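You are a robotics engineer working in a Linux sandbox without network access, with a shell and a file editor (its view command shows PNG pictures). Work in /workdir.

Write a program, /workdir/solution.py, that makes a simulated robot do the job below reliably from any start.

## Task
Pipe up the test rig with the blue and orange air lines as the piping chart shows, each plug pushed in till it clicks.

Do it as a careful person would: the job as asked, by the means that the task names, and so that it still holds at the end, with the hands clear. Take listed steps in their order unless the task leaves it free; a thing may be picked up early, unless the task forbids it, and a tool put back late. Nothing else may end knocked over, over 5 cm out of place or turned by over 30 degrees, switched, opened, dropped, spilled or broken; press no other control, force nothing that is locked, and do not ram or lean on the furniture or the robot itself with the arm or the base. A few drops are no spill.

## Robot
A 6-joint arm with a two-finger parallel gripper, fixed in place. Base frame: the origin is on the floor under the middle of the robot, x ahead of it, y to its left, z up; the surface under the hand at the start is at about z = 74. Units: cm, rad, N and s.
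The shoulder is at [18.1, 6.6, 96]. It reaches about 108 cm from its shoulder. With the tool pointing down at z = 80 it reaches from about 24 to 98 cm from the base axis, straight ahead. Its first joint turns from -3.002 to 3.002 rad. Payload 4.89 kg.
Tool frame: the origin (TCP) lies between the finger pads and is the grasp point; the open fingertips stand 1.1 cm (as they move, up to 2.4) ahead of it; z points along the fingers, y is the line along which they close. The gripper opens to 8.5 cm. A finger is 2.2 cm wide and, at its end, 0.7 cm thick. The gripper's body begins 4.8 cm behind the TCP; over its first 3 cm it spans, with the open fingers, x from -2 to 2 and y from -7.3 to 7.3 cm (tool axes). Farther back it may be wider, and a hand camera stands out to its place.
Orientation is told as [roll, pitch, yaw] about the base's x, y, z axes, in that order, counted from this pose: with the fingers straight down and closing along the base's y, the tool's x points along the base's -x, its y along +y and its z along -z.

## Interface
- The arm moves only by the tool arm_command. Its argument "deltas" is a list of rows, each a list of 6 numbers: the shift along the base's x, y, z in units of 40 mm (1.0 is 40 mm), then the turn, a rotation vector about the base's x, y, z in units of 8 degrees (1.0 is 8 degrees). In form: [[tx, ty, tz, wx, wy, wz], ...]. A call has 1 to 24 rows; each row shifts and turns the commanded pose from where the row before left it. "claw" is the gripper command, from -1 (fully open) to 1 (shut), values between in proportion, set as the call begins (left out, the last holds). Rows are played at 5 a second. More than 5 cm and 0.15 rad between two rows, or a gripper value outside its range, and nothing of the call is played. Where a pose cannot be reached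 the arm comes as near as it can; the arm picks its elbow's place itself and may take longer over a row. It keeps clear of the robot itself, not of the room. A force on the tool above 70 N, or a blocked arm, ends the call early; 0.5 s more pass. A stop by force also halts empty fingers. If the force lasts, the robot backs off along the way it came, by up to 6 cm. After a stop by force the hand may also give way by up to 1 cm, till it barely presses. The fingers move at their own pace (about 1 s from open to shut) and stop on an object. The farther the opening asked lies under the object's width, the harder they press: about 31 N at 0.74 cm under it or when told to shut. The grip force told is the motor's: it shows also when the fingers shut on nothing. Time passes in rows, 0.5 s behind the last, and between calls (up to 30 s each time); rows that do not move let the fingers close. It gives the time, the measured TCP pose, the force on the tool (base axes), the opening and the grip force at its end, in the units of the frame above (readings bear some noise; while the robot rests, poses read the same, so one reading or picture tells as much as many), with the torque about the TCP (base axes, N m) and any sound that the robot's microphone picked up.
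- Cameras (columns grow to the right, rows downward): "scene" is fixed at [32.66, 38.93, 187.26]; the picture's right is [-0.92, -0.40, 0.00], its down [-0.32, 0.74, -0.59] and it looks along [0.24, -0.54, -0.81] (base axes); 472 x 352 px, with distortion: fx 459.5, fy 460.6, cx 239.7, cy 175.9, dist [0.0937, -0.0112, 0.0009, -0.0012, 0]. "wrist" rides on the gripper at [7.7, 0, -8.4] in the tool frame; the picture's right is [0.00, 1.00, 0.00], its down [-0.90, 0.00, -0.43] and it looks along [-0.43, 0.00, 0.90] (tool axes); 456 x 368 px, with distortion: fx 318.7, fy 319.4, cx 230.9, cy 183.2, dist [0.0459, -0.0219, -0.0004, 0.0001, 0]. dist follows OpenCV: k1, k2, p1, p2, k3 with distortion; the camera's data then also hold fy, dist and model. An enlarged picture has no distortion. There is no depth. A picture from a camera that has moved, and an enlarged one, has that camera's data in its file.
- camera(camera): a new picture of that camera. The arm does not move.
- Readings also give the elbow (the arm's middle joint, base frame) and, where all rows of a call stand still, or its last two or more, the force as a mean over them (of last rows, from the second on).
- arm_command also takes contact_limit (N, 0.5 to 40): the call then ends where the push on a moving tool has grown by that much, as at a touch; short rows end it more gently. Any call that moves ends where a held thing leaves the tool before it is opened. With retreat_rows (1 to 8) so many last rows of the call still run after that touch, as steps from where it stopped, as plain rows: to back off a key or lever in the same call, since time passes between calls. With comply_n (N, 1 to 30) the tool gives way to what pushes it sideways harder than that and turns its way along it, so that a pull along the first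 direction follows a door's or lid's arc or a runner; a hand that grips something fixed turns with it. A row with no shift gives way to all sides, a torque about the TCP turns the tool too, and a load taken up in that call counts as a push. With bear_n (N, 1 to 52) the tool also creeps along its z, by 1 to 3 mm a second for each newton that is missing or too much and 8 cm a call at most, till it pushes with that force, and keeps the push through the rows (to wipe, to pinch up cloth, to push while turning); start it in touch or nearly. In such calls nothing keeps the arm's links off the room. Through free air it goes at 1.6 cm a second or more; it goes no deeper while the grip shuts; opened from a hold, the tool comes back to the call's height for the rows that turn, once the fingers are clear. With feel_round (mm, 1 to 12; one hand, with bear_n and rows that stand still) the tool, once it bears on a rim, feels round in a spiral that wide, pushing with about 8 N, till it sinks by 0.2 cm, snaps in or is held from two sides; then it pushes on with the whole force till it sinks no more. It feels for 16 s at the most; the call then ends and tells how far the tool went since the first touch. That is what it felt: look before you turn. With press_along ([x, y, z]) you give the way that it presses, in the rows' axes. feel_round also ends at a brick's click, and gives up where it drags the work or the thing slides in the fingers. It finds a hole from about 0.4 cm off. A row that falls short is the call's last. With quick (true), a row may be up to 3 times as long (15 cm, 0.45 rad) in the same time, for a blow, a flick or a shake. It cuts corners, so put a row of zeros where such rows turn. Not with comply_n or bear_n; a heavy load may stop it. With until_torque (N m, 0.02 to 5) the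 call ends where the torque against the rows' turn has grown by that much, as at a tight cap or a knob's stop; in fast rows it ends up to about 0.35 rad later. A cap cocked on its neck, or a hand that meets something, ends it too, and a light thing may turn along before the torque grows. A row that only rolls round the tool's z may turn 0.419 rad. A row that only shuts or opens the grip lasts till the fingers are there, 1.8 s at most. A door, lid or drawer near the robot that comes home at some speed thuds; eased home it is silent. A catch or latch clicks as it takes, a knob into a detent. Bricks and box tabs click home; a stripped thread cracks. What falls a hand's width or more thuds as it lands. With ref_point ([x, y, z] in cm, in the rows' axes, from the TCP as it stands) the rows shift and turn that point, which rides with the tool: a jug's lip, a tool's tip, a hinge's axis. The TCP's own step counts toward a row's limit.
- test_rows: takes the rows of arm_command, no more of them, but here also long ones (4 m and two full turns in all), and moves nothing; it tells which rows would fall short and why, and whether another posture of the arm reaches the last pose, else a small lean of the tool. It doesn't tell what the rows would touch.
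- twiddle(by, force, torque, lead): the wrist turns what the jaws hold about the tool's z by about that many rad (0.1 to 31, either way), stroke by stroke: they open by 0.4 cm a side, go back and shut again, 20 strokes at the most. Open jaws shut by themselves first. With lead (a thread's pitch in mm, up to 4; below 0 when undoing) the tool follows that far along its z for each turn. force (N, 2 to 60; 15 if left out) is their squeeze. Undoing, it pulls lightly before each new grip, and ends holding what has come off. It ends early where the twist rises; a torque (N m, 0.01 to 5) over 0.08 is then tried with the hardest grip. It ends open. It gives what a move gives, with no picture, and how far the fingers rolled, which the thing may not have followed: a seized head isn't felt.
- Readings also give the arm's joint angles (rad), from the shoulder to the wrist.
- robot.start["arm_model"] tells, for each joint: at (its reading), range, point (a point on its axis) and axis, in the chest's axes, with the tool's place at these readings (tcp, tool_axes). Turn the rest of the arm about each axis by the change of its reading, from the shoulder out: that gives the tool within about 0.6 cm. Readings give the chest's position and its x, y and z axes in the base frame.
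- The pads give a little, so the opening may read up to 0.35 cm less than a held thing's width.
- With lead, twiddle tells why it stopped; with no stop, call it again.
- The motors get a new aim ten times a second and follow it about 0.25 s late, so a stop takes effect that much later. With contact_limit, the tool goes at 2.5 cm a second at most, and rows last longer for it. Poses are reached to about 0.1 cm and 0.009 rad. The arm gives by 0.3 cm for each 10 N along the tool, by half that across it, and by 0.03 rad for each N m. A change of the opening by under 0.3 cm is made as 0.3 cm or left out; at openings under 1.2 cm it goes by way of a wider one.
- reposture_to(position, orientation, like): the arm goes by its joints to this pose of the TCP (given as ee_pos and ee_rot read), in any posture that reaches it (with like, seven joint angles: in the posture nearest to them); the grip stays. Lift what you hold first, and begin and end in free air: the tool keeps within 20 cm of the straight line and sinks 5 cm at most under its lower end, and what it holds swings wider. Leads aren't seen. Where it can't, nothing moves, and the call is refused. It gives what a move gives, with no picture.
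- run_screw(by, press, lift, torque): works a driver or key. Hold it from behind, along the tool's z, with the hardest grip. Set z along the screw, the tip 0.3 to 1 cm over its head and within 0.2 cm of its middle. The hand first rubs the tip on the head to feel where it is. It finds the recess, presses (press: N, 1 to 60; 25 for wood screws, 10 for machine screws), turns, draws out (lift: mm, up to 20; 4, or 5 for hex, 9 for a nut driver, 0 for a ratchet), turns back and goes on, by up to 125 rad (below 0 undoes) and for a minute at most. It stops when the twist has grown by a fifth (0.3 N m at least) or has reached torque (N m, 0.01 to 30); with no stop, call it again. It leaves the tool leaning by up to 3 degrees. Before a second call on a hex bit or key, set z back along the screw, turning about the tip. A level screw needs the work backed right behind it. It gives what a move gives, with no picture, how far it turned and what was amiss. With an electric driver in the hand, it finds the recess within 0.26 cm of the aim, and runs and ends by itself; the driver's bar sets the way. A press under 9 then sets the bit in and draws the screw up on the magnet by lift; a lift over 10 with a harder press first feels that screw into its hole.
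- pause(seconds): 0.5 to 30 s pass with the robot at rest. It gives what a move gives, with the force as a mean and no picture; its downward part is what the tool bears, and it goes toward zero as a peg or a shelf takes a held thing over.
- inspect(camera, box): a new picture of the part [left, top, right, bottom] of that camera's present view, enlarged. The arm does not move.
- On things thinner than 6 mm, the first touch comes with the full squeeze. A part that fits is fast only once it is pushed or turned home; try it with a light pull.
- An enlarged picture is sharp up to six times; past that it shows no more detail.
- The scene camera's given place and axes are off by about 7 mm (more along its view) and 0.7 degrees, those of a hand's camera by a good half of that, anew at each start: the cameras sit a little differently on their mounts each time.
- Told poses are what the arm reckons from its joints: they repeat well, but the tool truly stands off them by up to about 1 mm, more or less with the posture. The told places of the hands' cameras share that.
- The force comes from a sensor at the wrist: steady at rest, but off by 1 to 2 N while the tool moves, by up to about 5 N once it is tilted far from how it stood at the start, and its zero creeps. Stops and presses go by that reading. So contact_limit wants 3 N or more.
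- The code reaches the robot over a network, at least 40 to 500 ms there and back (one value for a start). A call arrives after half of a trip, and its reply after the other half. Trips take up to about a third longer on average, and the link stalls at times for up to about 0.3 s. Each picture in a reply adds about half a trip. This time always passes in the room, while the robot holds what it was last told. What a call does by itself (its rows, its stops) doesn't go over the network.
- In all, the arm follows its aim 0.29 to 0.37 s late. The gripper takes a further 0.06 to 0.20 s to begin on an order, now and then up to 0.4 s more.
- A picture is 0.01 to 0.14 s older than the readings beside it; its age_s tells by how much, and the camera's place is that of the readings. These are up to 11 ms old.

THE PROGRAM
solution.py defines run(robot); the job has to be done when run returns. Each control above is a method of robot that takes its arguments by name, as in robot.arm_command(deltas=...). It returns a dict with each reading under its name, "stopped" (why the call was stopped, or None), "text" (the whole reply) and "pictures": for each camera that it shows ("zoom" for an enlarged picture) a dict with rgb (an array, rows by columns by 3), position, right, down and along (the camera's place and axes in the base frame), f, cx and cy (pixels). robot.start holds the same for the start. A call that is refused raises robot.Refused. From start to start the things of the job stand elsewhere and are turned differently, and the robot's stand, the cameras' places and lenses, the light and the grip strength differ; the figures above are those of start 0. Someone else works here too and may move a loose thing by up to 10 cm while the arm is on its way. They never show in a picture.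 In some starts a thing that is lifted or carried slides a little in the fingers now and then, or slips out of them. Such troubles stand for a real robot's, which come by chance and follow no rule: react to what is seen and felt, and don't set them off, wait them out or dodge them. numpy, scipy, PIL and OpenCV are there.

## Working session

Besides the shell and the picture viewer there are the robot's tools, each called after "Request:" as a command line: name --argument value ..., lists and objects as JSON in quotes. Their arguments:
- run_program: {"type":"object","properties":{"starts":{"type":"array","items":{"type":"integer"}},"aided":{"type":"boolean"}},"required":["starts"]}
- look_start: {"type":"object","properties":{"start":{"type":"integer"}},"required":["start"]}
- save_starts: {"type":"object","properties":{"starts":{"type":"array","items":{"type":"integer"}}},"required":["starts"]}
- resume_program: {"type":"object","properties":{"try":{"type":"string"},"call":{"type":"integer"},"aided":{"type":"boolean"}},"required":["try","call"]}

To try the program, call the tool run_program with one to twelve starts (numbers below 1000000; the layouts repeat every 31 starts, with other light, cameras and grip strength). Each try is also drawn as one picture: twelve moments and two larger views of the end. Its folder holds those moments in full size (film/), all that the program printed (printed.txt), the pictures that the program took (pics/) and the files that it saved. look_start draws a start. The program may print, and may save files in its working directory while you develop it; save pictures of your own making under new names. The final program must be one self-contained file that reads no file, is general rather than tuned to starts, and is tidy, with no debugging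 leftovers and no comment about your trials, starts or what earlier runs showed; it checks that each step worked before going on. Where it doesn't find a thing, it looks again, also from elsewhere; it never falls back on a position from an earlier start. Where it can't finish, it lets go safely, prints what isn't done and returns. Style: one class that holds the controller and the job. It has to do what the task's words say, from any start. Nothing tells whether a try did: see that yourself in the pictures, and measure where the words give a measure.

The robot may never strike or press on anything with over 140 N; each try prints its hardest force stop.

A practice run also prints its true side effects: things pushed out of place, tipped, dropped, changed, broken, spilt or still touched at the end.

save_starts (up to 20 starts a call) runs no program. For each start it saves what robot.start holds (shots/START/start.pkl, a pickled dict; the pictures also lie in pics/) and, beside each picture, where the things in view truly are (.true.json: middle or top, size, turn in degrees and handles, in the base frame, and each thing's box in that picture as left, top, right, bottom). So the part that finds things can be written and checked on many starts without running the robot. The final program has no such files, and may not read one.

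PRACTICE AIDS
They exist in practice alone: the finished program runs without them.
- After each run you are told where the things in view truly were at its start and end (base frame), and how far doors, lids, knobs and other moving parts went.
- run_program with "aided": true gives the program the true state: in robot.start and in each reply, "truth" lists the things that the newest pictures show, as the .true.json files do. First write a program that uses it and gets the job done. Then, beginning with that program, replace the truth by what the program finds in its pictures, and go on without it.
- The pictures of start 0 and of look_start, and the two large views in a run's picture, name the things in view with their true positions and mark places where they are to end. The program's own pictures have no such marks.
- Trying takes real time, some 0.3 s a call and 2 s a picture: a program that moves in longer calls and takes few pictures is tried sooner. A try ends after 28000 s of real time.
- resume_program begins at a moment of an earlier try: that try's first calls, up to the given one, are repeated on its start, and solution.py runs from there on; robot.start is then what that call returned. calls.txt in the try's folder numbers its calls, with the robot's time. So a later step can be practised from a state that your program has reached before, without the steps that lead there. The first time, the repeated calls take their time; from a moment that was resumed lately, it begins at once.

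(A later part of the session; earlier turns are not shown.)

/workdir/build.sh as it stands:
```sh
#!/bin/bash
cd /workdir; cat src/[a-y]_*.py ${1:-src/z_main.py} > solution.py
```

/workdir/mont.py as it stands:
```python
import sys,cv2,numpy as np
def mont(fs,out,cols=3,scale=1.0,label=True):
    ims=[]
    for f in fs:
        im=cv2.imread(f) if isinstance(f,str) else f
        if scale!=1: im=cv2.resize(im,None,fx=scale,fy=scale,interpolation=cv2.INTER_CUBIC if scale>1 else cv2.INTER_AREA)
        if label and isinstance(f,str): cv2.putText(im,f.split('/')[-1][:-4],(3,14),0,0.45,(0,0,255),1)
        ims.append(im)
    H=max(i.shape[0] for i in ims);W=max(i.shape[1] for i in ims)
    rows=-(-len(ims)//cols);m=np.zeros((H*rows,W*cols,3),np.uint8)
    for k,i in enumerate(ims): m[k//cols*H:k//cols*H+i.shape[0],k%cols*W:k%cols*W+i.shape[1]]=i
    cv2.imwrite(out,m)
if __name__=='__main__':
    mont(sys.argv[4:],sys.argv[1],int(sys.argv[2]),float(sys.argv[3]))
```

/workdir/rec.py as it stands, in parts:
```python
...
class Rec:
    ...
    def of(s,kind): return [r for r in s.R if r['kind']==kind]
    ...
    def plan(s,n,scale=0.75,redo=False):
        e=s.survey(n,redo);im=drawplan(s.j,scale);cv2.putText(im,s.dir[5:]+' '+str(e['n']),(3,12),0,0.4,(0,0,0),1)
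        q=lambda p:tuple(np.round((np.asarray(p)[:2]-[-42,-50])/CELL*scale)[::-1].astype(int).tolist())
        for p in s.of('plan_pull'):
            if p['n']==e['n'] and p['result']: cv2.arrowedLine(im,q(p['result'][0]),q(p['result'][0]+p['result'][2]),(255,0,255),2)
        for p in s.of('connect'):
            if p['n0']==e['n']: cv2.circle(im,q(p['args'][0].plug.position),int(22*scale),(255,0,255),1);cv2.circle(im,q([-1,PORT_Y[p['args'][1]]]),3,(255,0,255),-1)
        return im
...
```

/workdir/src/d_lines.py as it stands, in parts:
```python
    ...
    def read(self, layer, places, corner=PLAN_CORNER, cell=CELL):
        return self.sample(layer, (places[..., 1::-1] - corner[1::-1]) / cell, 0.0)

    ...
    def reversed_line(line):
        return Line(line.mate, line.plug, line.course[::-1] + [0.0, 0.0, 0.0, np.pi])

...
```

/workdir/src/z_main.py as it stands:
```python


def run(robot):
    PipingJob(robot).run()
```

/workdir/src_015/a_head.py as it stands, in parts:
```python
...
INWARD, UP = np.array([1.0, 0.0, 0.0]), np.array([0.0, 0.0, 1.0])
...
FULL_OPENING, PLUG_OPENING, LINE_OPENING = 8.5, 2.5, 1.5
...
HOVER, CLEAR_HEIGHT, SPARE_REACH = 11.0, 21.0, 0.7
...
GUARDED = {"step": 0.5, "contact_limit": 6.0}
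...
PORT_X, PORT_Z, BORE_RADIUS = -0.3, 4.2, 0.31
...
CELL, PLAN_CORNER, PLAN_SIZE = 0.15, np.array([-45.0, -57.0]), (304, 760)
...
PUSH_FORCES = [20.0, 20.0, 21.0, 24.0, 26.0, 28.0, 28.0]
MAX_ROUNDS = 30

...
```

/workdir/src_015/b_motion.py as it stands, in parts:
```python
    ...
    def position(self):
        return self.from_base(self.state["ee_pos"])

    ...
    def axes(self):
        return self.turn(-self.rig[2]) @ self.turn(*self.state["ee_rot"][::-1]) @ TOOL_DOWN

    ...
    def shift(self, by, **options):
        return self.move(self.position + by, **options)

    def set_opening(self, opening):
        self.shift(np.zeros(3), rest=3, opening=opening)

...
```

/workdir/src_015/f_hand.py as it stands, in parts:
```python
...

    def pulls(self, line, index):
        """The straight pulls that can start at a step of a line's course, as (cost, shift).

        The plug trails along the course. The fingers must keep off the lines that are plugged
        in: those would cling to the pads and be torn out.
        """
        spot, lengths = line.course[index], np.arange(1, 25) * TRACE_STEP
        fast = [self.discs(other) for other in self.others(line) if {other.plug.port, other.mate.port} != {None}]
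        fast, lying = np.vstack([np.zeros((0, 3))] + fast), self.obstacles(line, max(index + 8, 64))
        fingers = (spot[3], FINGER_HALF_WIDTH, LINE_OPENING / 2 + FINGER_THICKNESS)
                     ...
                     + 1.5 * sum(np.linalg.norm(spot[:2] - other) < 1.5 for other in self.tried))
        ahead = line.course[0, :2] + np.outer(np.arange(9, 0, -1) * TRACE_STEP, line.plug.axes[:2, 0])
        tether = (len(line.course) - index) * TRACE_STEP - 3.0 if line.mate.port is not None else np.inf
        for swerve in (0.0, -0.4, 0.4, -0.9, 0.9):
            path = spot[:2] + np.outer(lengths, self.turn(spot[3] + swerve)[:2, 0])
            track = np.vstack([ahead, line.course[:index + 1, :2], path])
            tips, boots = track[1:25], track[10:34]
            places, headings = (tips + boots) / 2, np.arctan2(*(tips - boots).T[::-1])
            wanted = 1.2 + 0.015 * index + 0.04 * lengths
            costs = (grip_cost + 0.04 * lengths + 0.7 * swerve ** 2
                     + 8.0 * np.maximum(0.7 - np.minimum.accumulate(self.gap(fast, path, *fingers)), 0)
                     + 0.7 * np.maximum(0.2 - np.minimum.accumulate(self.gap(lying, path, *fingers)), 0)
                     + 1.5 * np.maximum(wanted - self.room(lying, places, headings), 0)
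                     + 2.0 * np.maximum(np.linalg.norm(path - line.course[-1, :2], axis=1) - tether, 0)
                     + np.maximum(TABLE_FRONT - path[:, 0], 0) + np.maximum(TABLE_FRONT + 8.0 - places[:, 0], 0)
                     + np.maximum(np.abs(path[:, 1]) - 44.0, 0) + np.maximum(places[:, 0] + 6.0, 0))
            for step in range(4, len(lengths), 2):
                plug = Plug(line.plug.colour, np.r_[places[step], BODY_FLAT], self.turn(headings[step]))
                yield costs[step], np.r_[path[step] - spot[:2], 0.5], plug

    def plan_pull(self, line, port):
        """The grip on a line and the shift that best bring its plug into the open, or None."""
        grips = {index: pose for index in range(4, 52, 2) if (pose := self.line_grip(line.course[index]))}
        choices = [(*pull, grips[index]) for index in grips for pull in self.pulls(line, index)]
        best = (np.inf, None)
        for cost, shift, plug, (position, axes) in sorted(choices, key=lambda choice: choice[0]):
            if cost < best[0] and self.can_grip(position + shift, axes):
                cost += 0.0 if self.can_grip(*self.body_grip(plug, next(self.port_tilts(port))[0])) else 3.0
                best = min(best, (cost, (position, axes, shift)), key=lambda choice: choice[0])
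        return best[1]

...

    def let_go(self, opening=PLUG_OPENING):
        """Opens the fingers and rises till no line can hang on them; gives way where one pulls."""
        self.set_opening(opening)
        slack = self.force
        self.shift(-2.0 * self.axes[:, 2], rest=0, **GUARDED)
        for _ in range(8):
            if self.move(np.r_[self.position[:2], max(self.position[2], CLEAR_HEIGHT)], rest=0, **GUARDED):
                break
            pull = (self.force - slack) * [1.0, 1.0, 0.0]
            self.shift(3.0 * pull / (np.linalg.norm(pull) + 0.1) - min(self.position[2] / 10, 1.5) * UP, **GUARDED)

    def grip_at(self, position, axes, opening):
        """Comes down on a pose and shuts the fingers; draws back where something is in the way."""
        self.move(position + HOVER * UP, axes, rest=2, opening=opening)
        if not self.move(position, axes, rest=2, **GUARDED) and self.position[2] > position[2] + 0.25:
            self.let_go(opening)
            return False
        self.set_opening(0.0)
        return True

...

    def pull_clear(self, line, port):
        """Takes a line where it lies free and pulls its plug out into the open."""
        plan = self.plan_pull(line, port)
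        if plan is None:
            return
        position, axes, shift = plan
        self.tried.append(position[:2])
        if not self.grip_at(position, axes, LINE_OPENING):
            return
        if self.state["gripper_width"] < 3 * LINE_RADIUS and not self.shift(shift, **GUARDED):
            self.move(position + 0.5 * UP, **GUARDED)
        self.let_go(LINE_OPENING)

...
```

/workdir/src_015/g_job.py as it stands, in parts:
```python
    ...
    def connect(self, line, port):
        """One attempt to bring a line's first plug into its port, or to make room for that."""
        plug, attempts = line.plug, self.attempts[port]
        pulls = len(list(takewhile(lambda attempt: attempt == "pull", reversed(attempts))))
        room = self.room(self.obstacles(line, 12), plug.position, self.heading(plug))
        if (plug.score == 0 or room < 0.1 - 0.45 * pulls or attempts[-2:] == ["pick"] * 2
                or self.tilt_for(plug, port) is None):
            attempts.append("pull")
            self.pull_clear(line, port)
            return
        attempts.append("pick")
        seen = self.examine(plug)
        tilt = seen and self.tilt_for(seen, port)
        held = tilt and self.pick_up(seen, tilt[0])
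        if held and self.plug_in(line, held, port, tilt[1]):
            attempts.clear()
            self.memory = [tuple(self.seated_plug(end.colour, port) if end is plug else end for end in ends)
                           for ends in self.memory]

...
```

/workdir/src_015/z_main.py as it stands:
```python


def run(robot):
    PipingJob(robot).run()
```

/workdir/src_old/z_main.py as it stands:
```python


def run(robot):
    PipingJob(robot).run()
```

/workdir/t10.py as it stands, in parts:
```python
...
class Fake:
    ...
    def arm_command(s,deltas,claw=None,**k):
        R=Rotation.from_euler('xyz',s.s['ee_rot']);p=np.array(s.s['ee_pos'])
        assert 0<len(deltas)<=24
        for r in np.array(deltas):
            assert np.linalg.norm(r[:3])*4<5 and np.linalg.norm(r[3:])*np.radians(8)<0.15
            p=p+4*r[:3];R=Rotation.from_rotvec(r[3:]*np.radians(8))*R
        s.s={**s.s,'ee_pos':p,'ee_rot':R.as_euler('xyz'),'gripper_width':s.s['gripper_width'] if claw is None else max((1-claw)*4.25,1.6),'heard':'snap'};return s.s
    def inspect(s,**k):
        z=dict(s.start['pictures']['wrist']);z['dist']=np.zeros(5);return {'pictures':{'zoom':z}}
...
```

View /workdir/v/a.png

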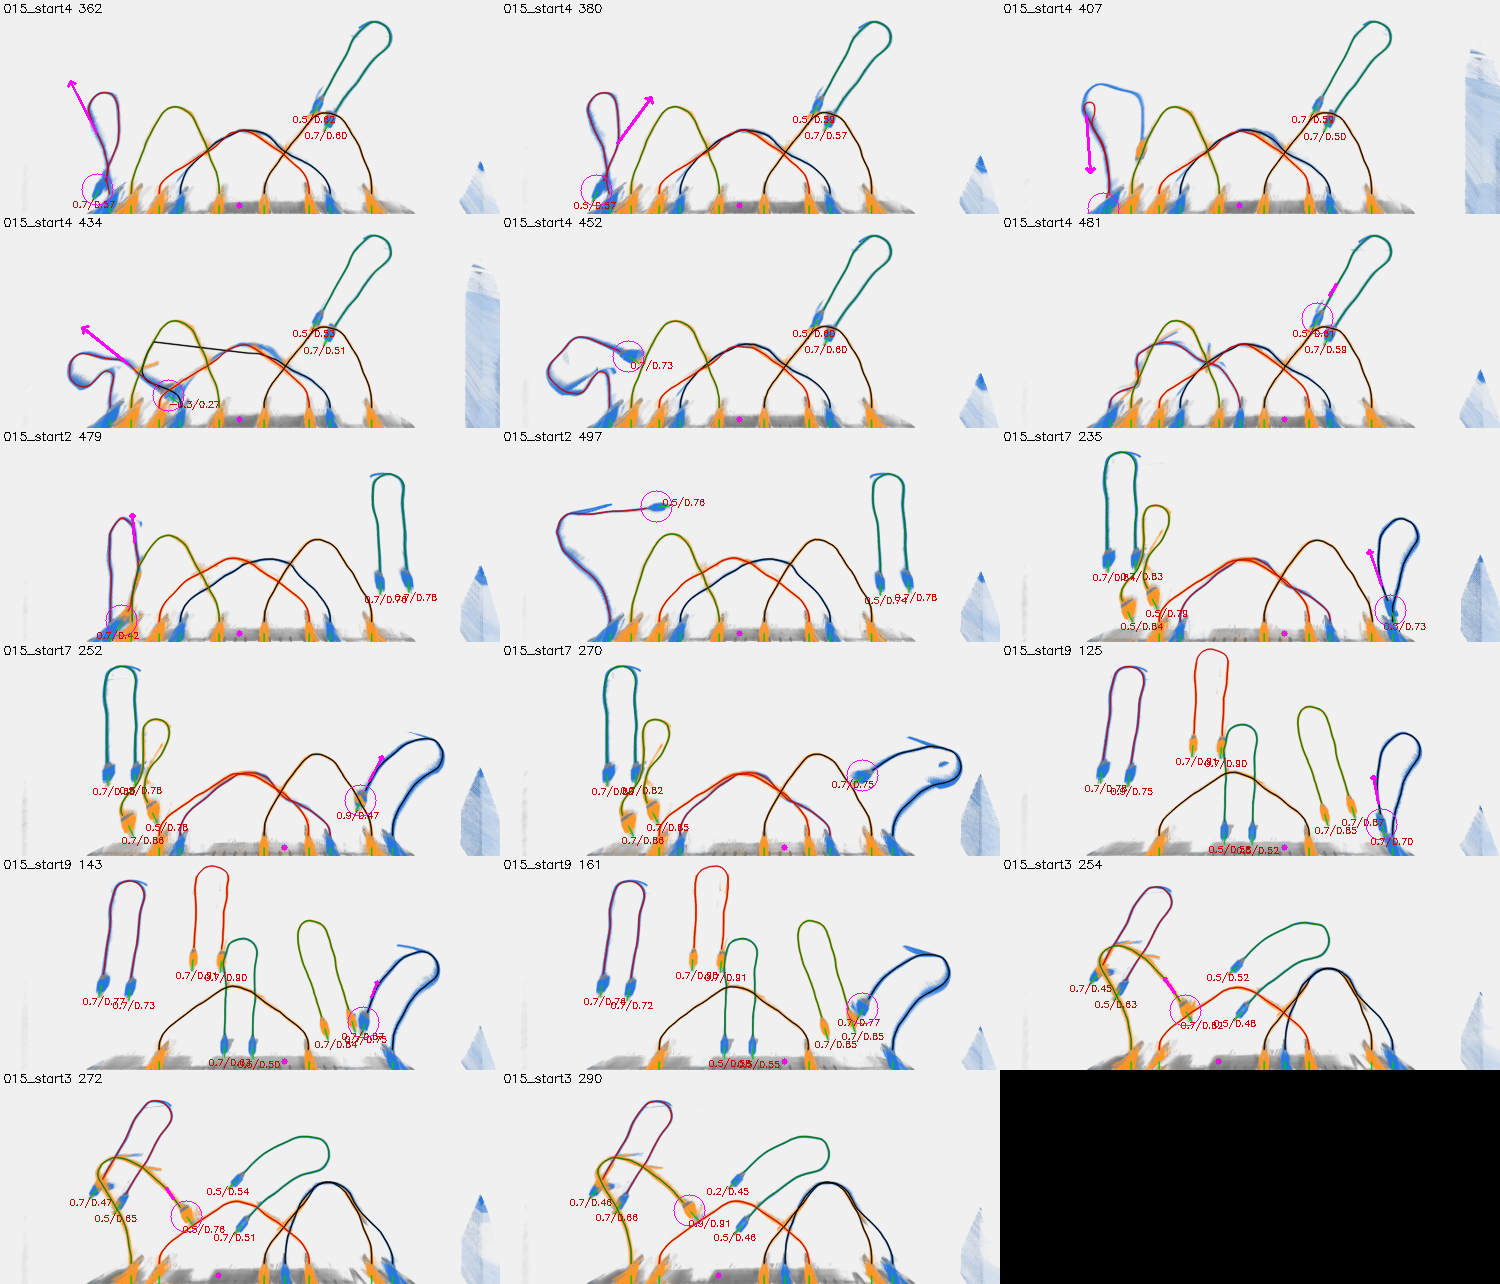

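```bash
cd /workdir && cat > solution.py <<'E'
import numpy as np
def run(robot):
    def go(z,n,**k):
        r=robot.arm_command(deltas=[[0,0,z/4/n,0,0,0]]*n+[[0]*6]*2,**k);print(r['ee_pos'],r.get('mean force'),r['gripper_width'],r.get('heard'))
        robot.camera(camera='wrist')
    robot.camera(camera='wrist')
    go(2,4);go(4,8);go(4,8);go(8,16)
    robot.inspect(camera='scene',box=[130,150,330,350])
    go(0,3,claw=0.0);go(0,3,claw=-1.0)
E
```

```text
(no output)
```

Request:
resume_program --try "015_start5" --call 260

```text
start 5: the program ran to its end; ended at 535 s after 14 calls; force stops 0; side effects: none; picture: runs/016_start5/film.png
truly, at the start (base frame, cm): blue air line middle [60.5, -35.3, 74.3]; blue line plug middle [72.7, -31.1, 74.7], turned -83.0 degrees; blue line plug middle [73.3, -36.6, 74.7], turned -83.0 degrees; orange air line middle [61.1, -22.8, 74.3]; orange line plug middle [73.6, -19.7, 74.7], turned -89.0 degrees; orange line plug middle [73.7, -25.3, 74.7], turned -89.0 degrees; blue air line middle [53.8, -2.5, 74.3]; blue line plug middle [66.3, 1.4, 74.7], turned -86.0 degrees; blue line plug middle [66.4, -4.3, 74.7], turned -86.0 degrees; orange air line middle [60.9, -4.2, 74.3]; orange line plug middle [73.9, -3.7, 74.7], turned -101.0 degrees; orange line plug middle [72.7, -9.1, 74.7], turned -100.0 degrees; blue air line middle [59.2, -57.7, 74.3]; blue line plug middle [71.0, -52.4, 74.7], turned -78.0 degrees; blue line plug middle [72.1, -57.9, 74.7], turned -78.0 degrees; orange air line middle [66.6, -40.6, 74.3]
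truly, at the end (base frame, cm): blue air line middle [58.4, -33.6, 74.3]; blue line plug middle [72.6, -31.1, 74.7], turned -84.0 degrees; orange air line middle [73.9, -31.1, 76.4]; orange line plug middle [83.5, -16.1, 78.2], turned -90.0 degrees; orange line plug middle [83.6, -46.1, 78.2], turned -90.0 degrees; blue air line middle [66.3, 0.7, 75.1]; blue line plug middle [83.5, 0.6, 78.2], turned -90.0 degrees; blue line plug middle [59.8, -14.9, 74.7], turned 177.0 degrees; orange air line middle [72.2, -14.0, 76.2]; orange line plug middle [83.5, -3.6, 78.2], turned -90.0 degrees; orange line plug middle [83.6, -25.1, 78.2], turned -91.0 degrees; blue air line middle [59.2, -57.7, 74.3]; blue line plug middle [71.0, -52.4, 74.7], turned -78.0 degrees; blue line plug middle [72.1, -57.9, 74.7], turned -78.0 degrees; orange air line middle [72.2, -44.9, 76.0]; orange line plug middle [83.5, -34.1, 78.2], turned -90.0 degrees
[57.75, -6.1, 79.0] [-0.56, -0.28, -0.08] 1.56 None
[57.76, -6.09, 82.99] [0.1, -0.4, -0.78] 1.56 None
[57.73, -6.09, 86.94] [-0.26, -0.65, 0.31] 1.56 None
[57.74, -6.15, 94.98] [-0.18, -0.36, -0.86] 1.56 None
[57.74, -6.14, 94.97] [-0.18, -0.32, -0.78] 4.26 thud
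[57.74, -6.14, 94.97] [-0.15, -0.29, -0.74] 8.51 None
```

```bash
cd /workdir && ./build.sh; ls runs/016_start5/pics | grep png | tr '\n' ' '; python3 mont.py v/a.png 4 0.8 $(ls runs/016_start5/pics/*.png | tail -8)
```

```text
304_wrist.png 306_wrist.png 308_wrist.png 310_wrist.png 312_wrist.png 313_zoom.png 316_wrist.png 318_wrist.png 
```

View /workdir/v/a.png

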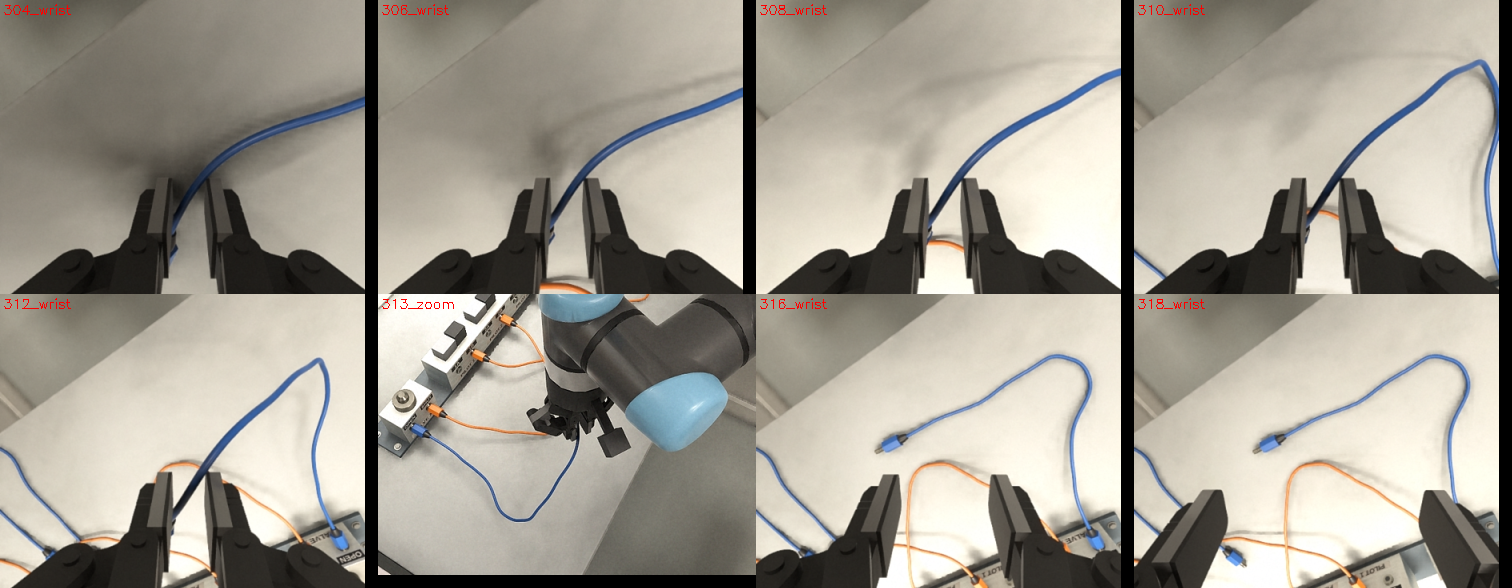

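```bash
cd /workdir && python3 - <<'E'
p='src/f_hand.py';s=open(p).read()
a=s.index('    def let_go');b=s.index('    def grip_at')
s=s[:a]+'''    def let_go(self, opening=PLUG_OPENING):
        """Opens the fingers, wider once they are over the lines, and rises; gives way where a line pulls."""
        self.set_opening(opening)
        slack = self.force
        self.shift(-2.0 * self.axes[:, 2], rest=0, **GUARDED)
        for height, width in ((PORT_Z + 3.5, opening), (CLEAR_HEIGHT, 2 * PLUG_OPENING)):
            for _ in range(6):
                if self.shift(max(height - self.position[2], 0.0) * UP, rest=0, opening=width, **GUARDED):
                    break
                pull = (self.force - slack) * [1.0, 1.0, 0.0]
                self.shift(3.0 * pull / (np.linalg.norm(pull) + 0.1) - min(self.position[2] / 10, 1.5) * UP, **GUARDED)

'''+s[b:]
s=s.replace("def pulls(self, line, index):","def pulls(self, line, index, boldness):")
s=s.replace("""can start at a step of a line's course, as (cost, shift).""","""can start at a step of a line's course, as (cost, shift, plug afterwards).""")
s=s.replace("wanted = 1.2 + 0.015 * index + 0.04 * lengths","wanted = 1.2 + 0.4 * boldness + 0.015 * index + 0.04 * lengths")
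s=s.replace("for step in range(4, len(lengths), 2):","for step in range(5 + 4 * boldness, len(lengths), 2):")
s=s.replace("def plan_pull(self, line, port):","def plan_pull(self, line, port, boldness):").replace("self.pulls(line, index)]","self.pulls(line, index, boldness)]")
s=s.replace("def pull_clear(self, line, port):","def pull_clear(self, line, port, boldness):").replace("self.plan_pull(line, port)\n","self.plan_pull(line, port, boldness)\n")
open(p,'w').write(s)
p='src/g_job.py';s=open(p).read()
s=s.replace("self.pull_clear(line, port)","self.pull_clear(line, port, pulls % 3)")
open(p,'w').write(s)
p='src/a_head.py';s=open(p).read()
s=s.replace("MAX_ROUNDS = 30","MAX_ROUNDS = 40")
open(p,'w').write(s)
E
./build.sh; cat > t13.py <<'E'
from rec import *
ims=[]
for a in sys.argv[1:]:
    run,ns=a.rsplit('@');r=Rec(run)
    for n in ns.split(','):
        im=r.plan(int(n),0.75,False);j=r.j;c=[p for p in r.of('connect') if p['n0']==int(n)][0]
        line=[l for L in j.lines for l in (L,j.reversed_line(L)) if np.allclose(l.plug.position,c['args'][0].plug.position)][0]
        q=lambda p:tuple(np.round((np.asarray(p)[:2]-[-42,-50])/CELL*.75)[::-1].astype(int).tolist())
        for b,col in enumerate([(0,0,255),(0,160,0),(0,0,0)]):
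            p=j.plan_pull(line,c['args'][1],b);cv2.arrowedLine(im,q(p[0]),q(p[0]+p[2]),col,1,cv2.LINE_AA)
        ims.append(im)
mont(ims,'v/a.png',3)
E
python3 t13.py 015:0@88,334,405 015:2@62,425,479 015:3@254 015:9@143 015:7@252 && python3 t10.py 2>&1 | tail -3
```

```text
    j.connect(l,p);j.pull_clear(l,p);h=j.pick_up(l.plug,0.1);print(j.plug_in(l,h,p,0.0));print(j.push_in(h,np.array([-.3,0,4.2]),0.1))
                   ~~~~~~~~~~~~^^^^^
TypeError: PipingJob.pull_clear() missing 1 required positional argument: 'boldness'
```

```bash
cd /workdir && sed -i 's/j.pull_clear(l,p)/j.pull_clear(l,p,1)/' t10.py && python3 t10.py 2>&1 | tail -3 | cut -c1-200
```

```text
       [-19.04979808, -24.72804093,   2.73659844,   6.55045177],
       [-18.5567763 , -24.64479714,   2.93111094,   6.44645177],
       [-18.05867895, -24.60121927,   3.79302856,   6.38645177]])), 11)] []
```

View /workdir/v/a.png

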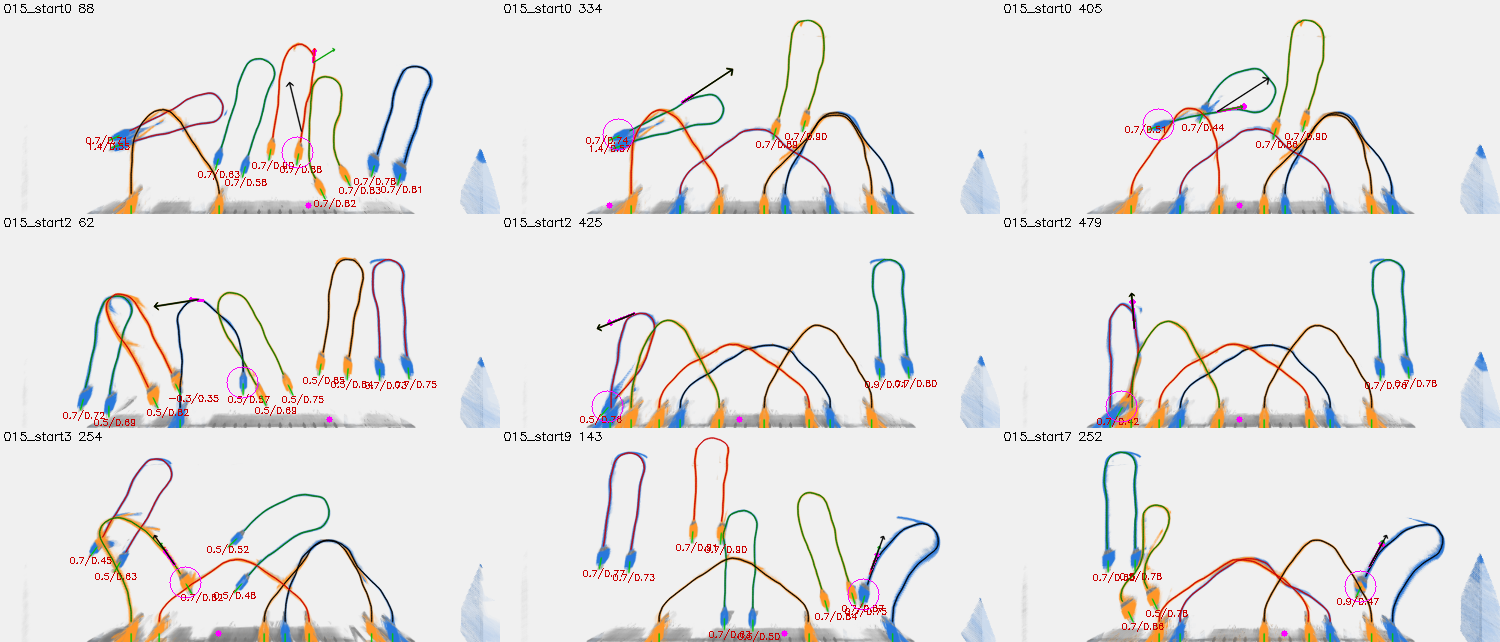

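```bash
cd /workdir && ./build.sh src/z_dev.py
```

```text
(no output)
```

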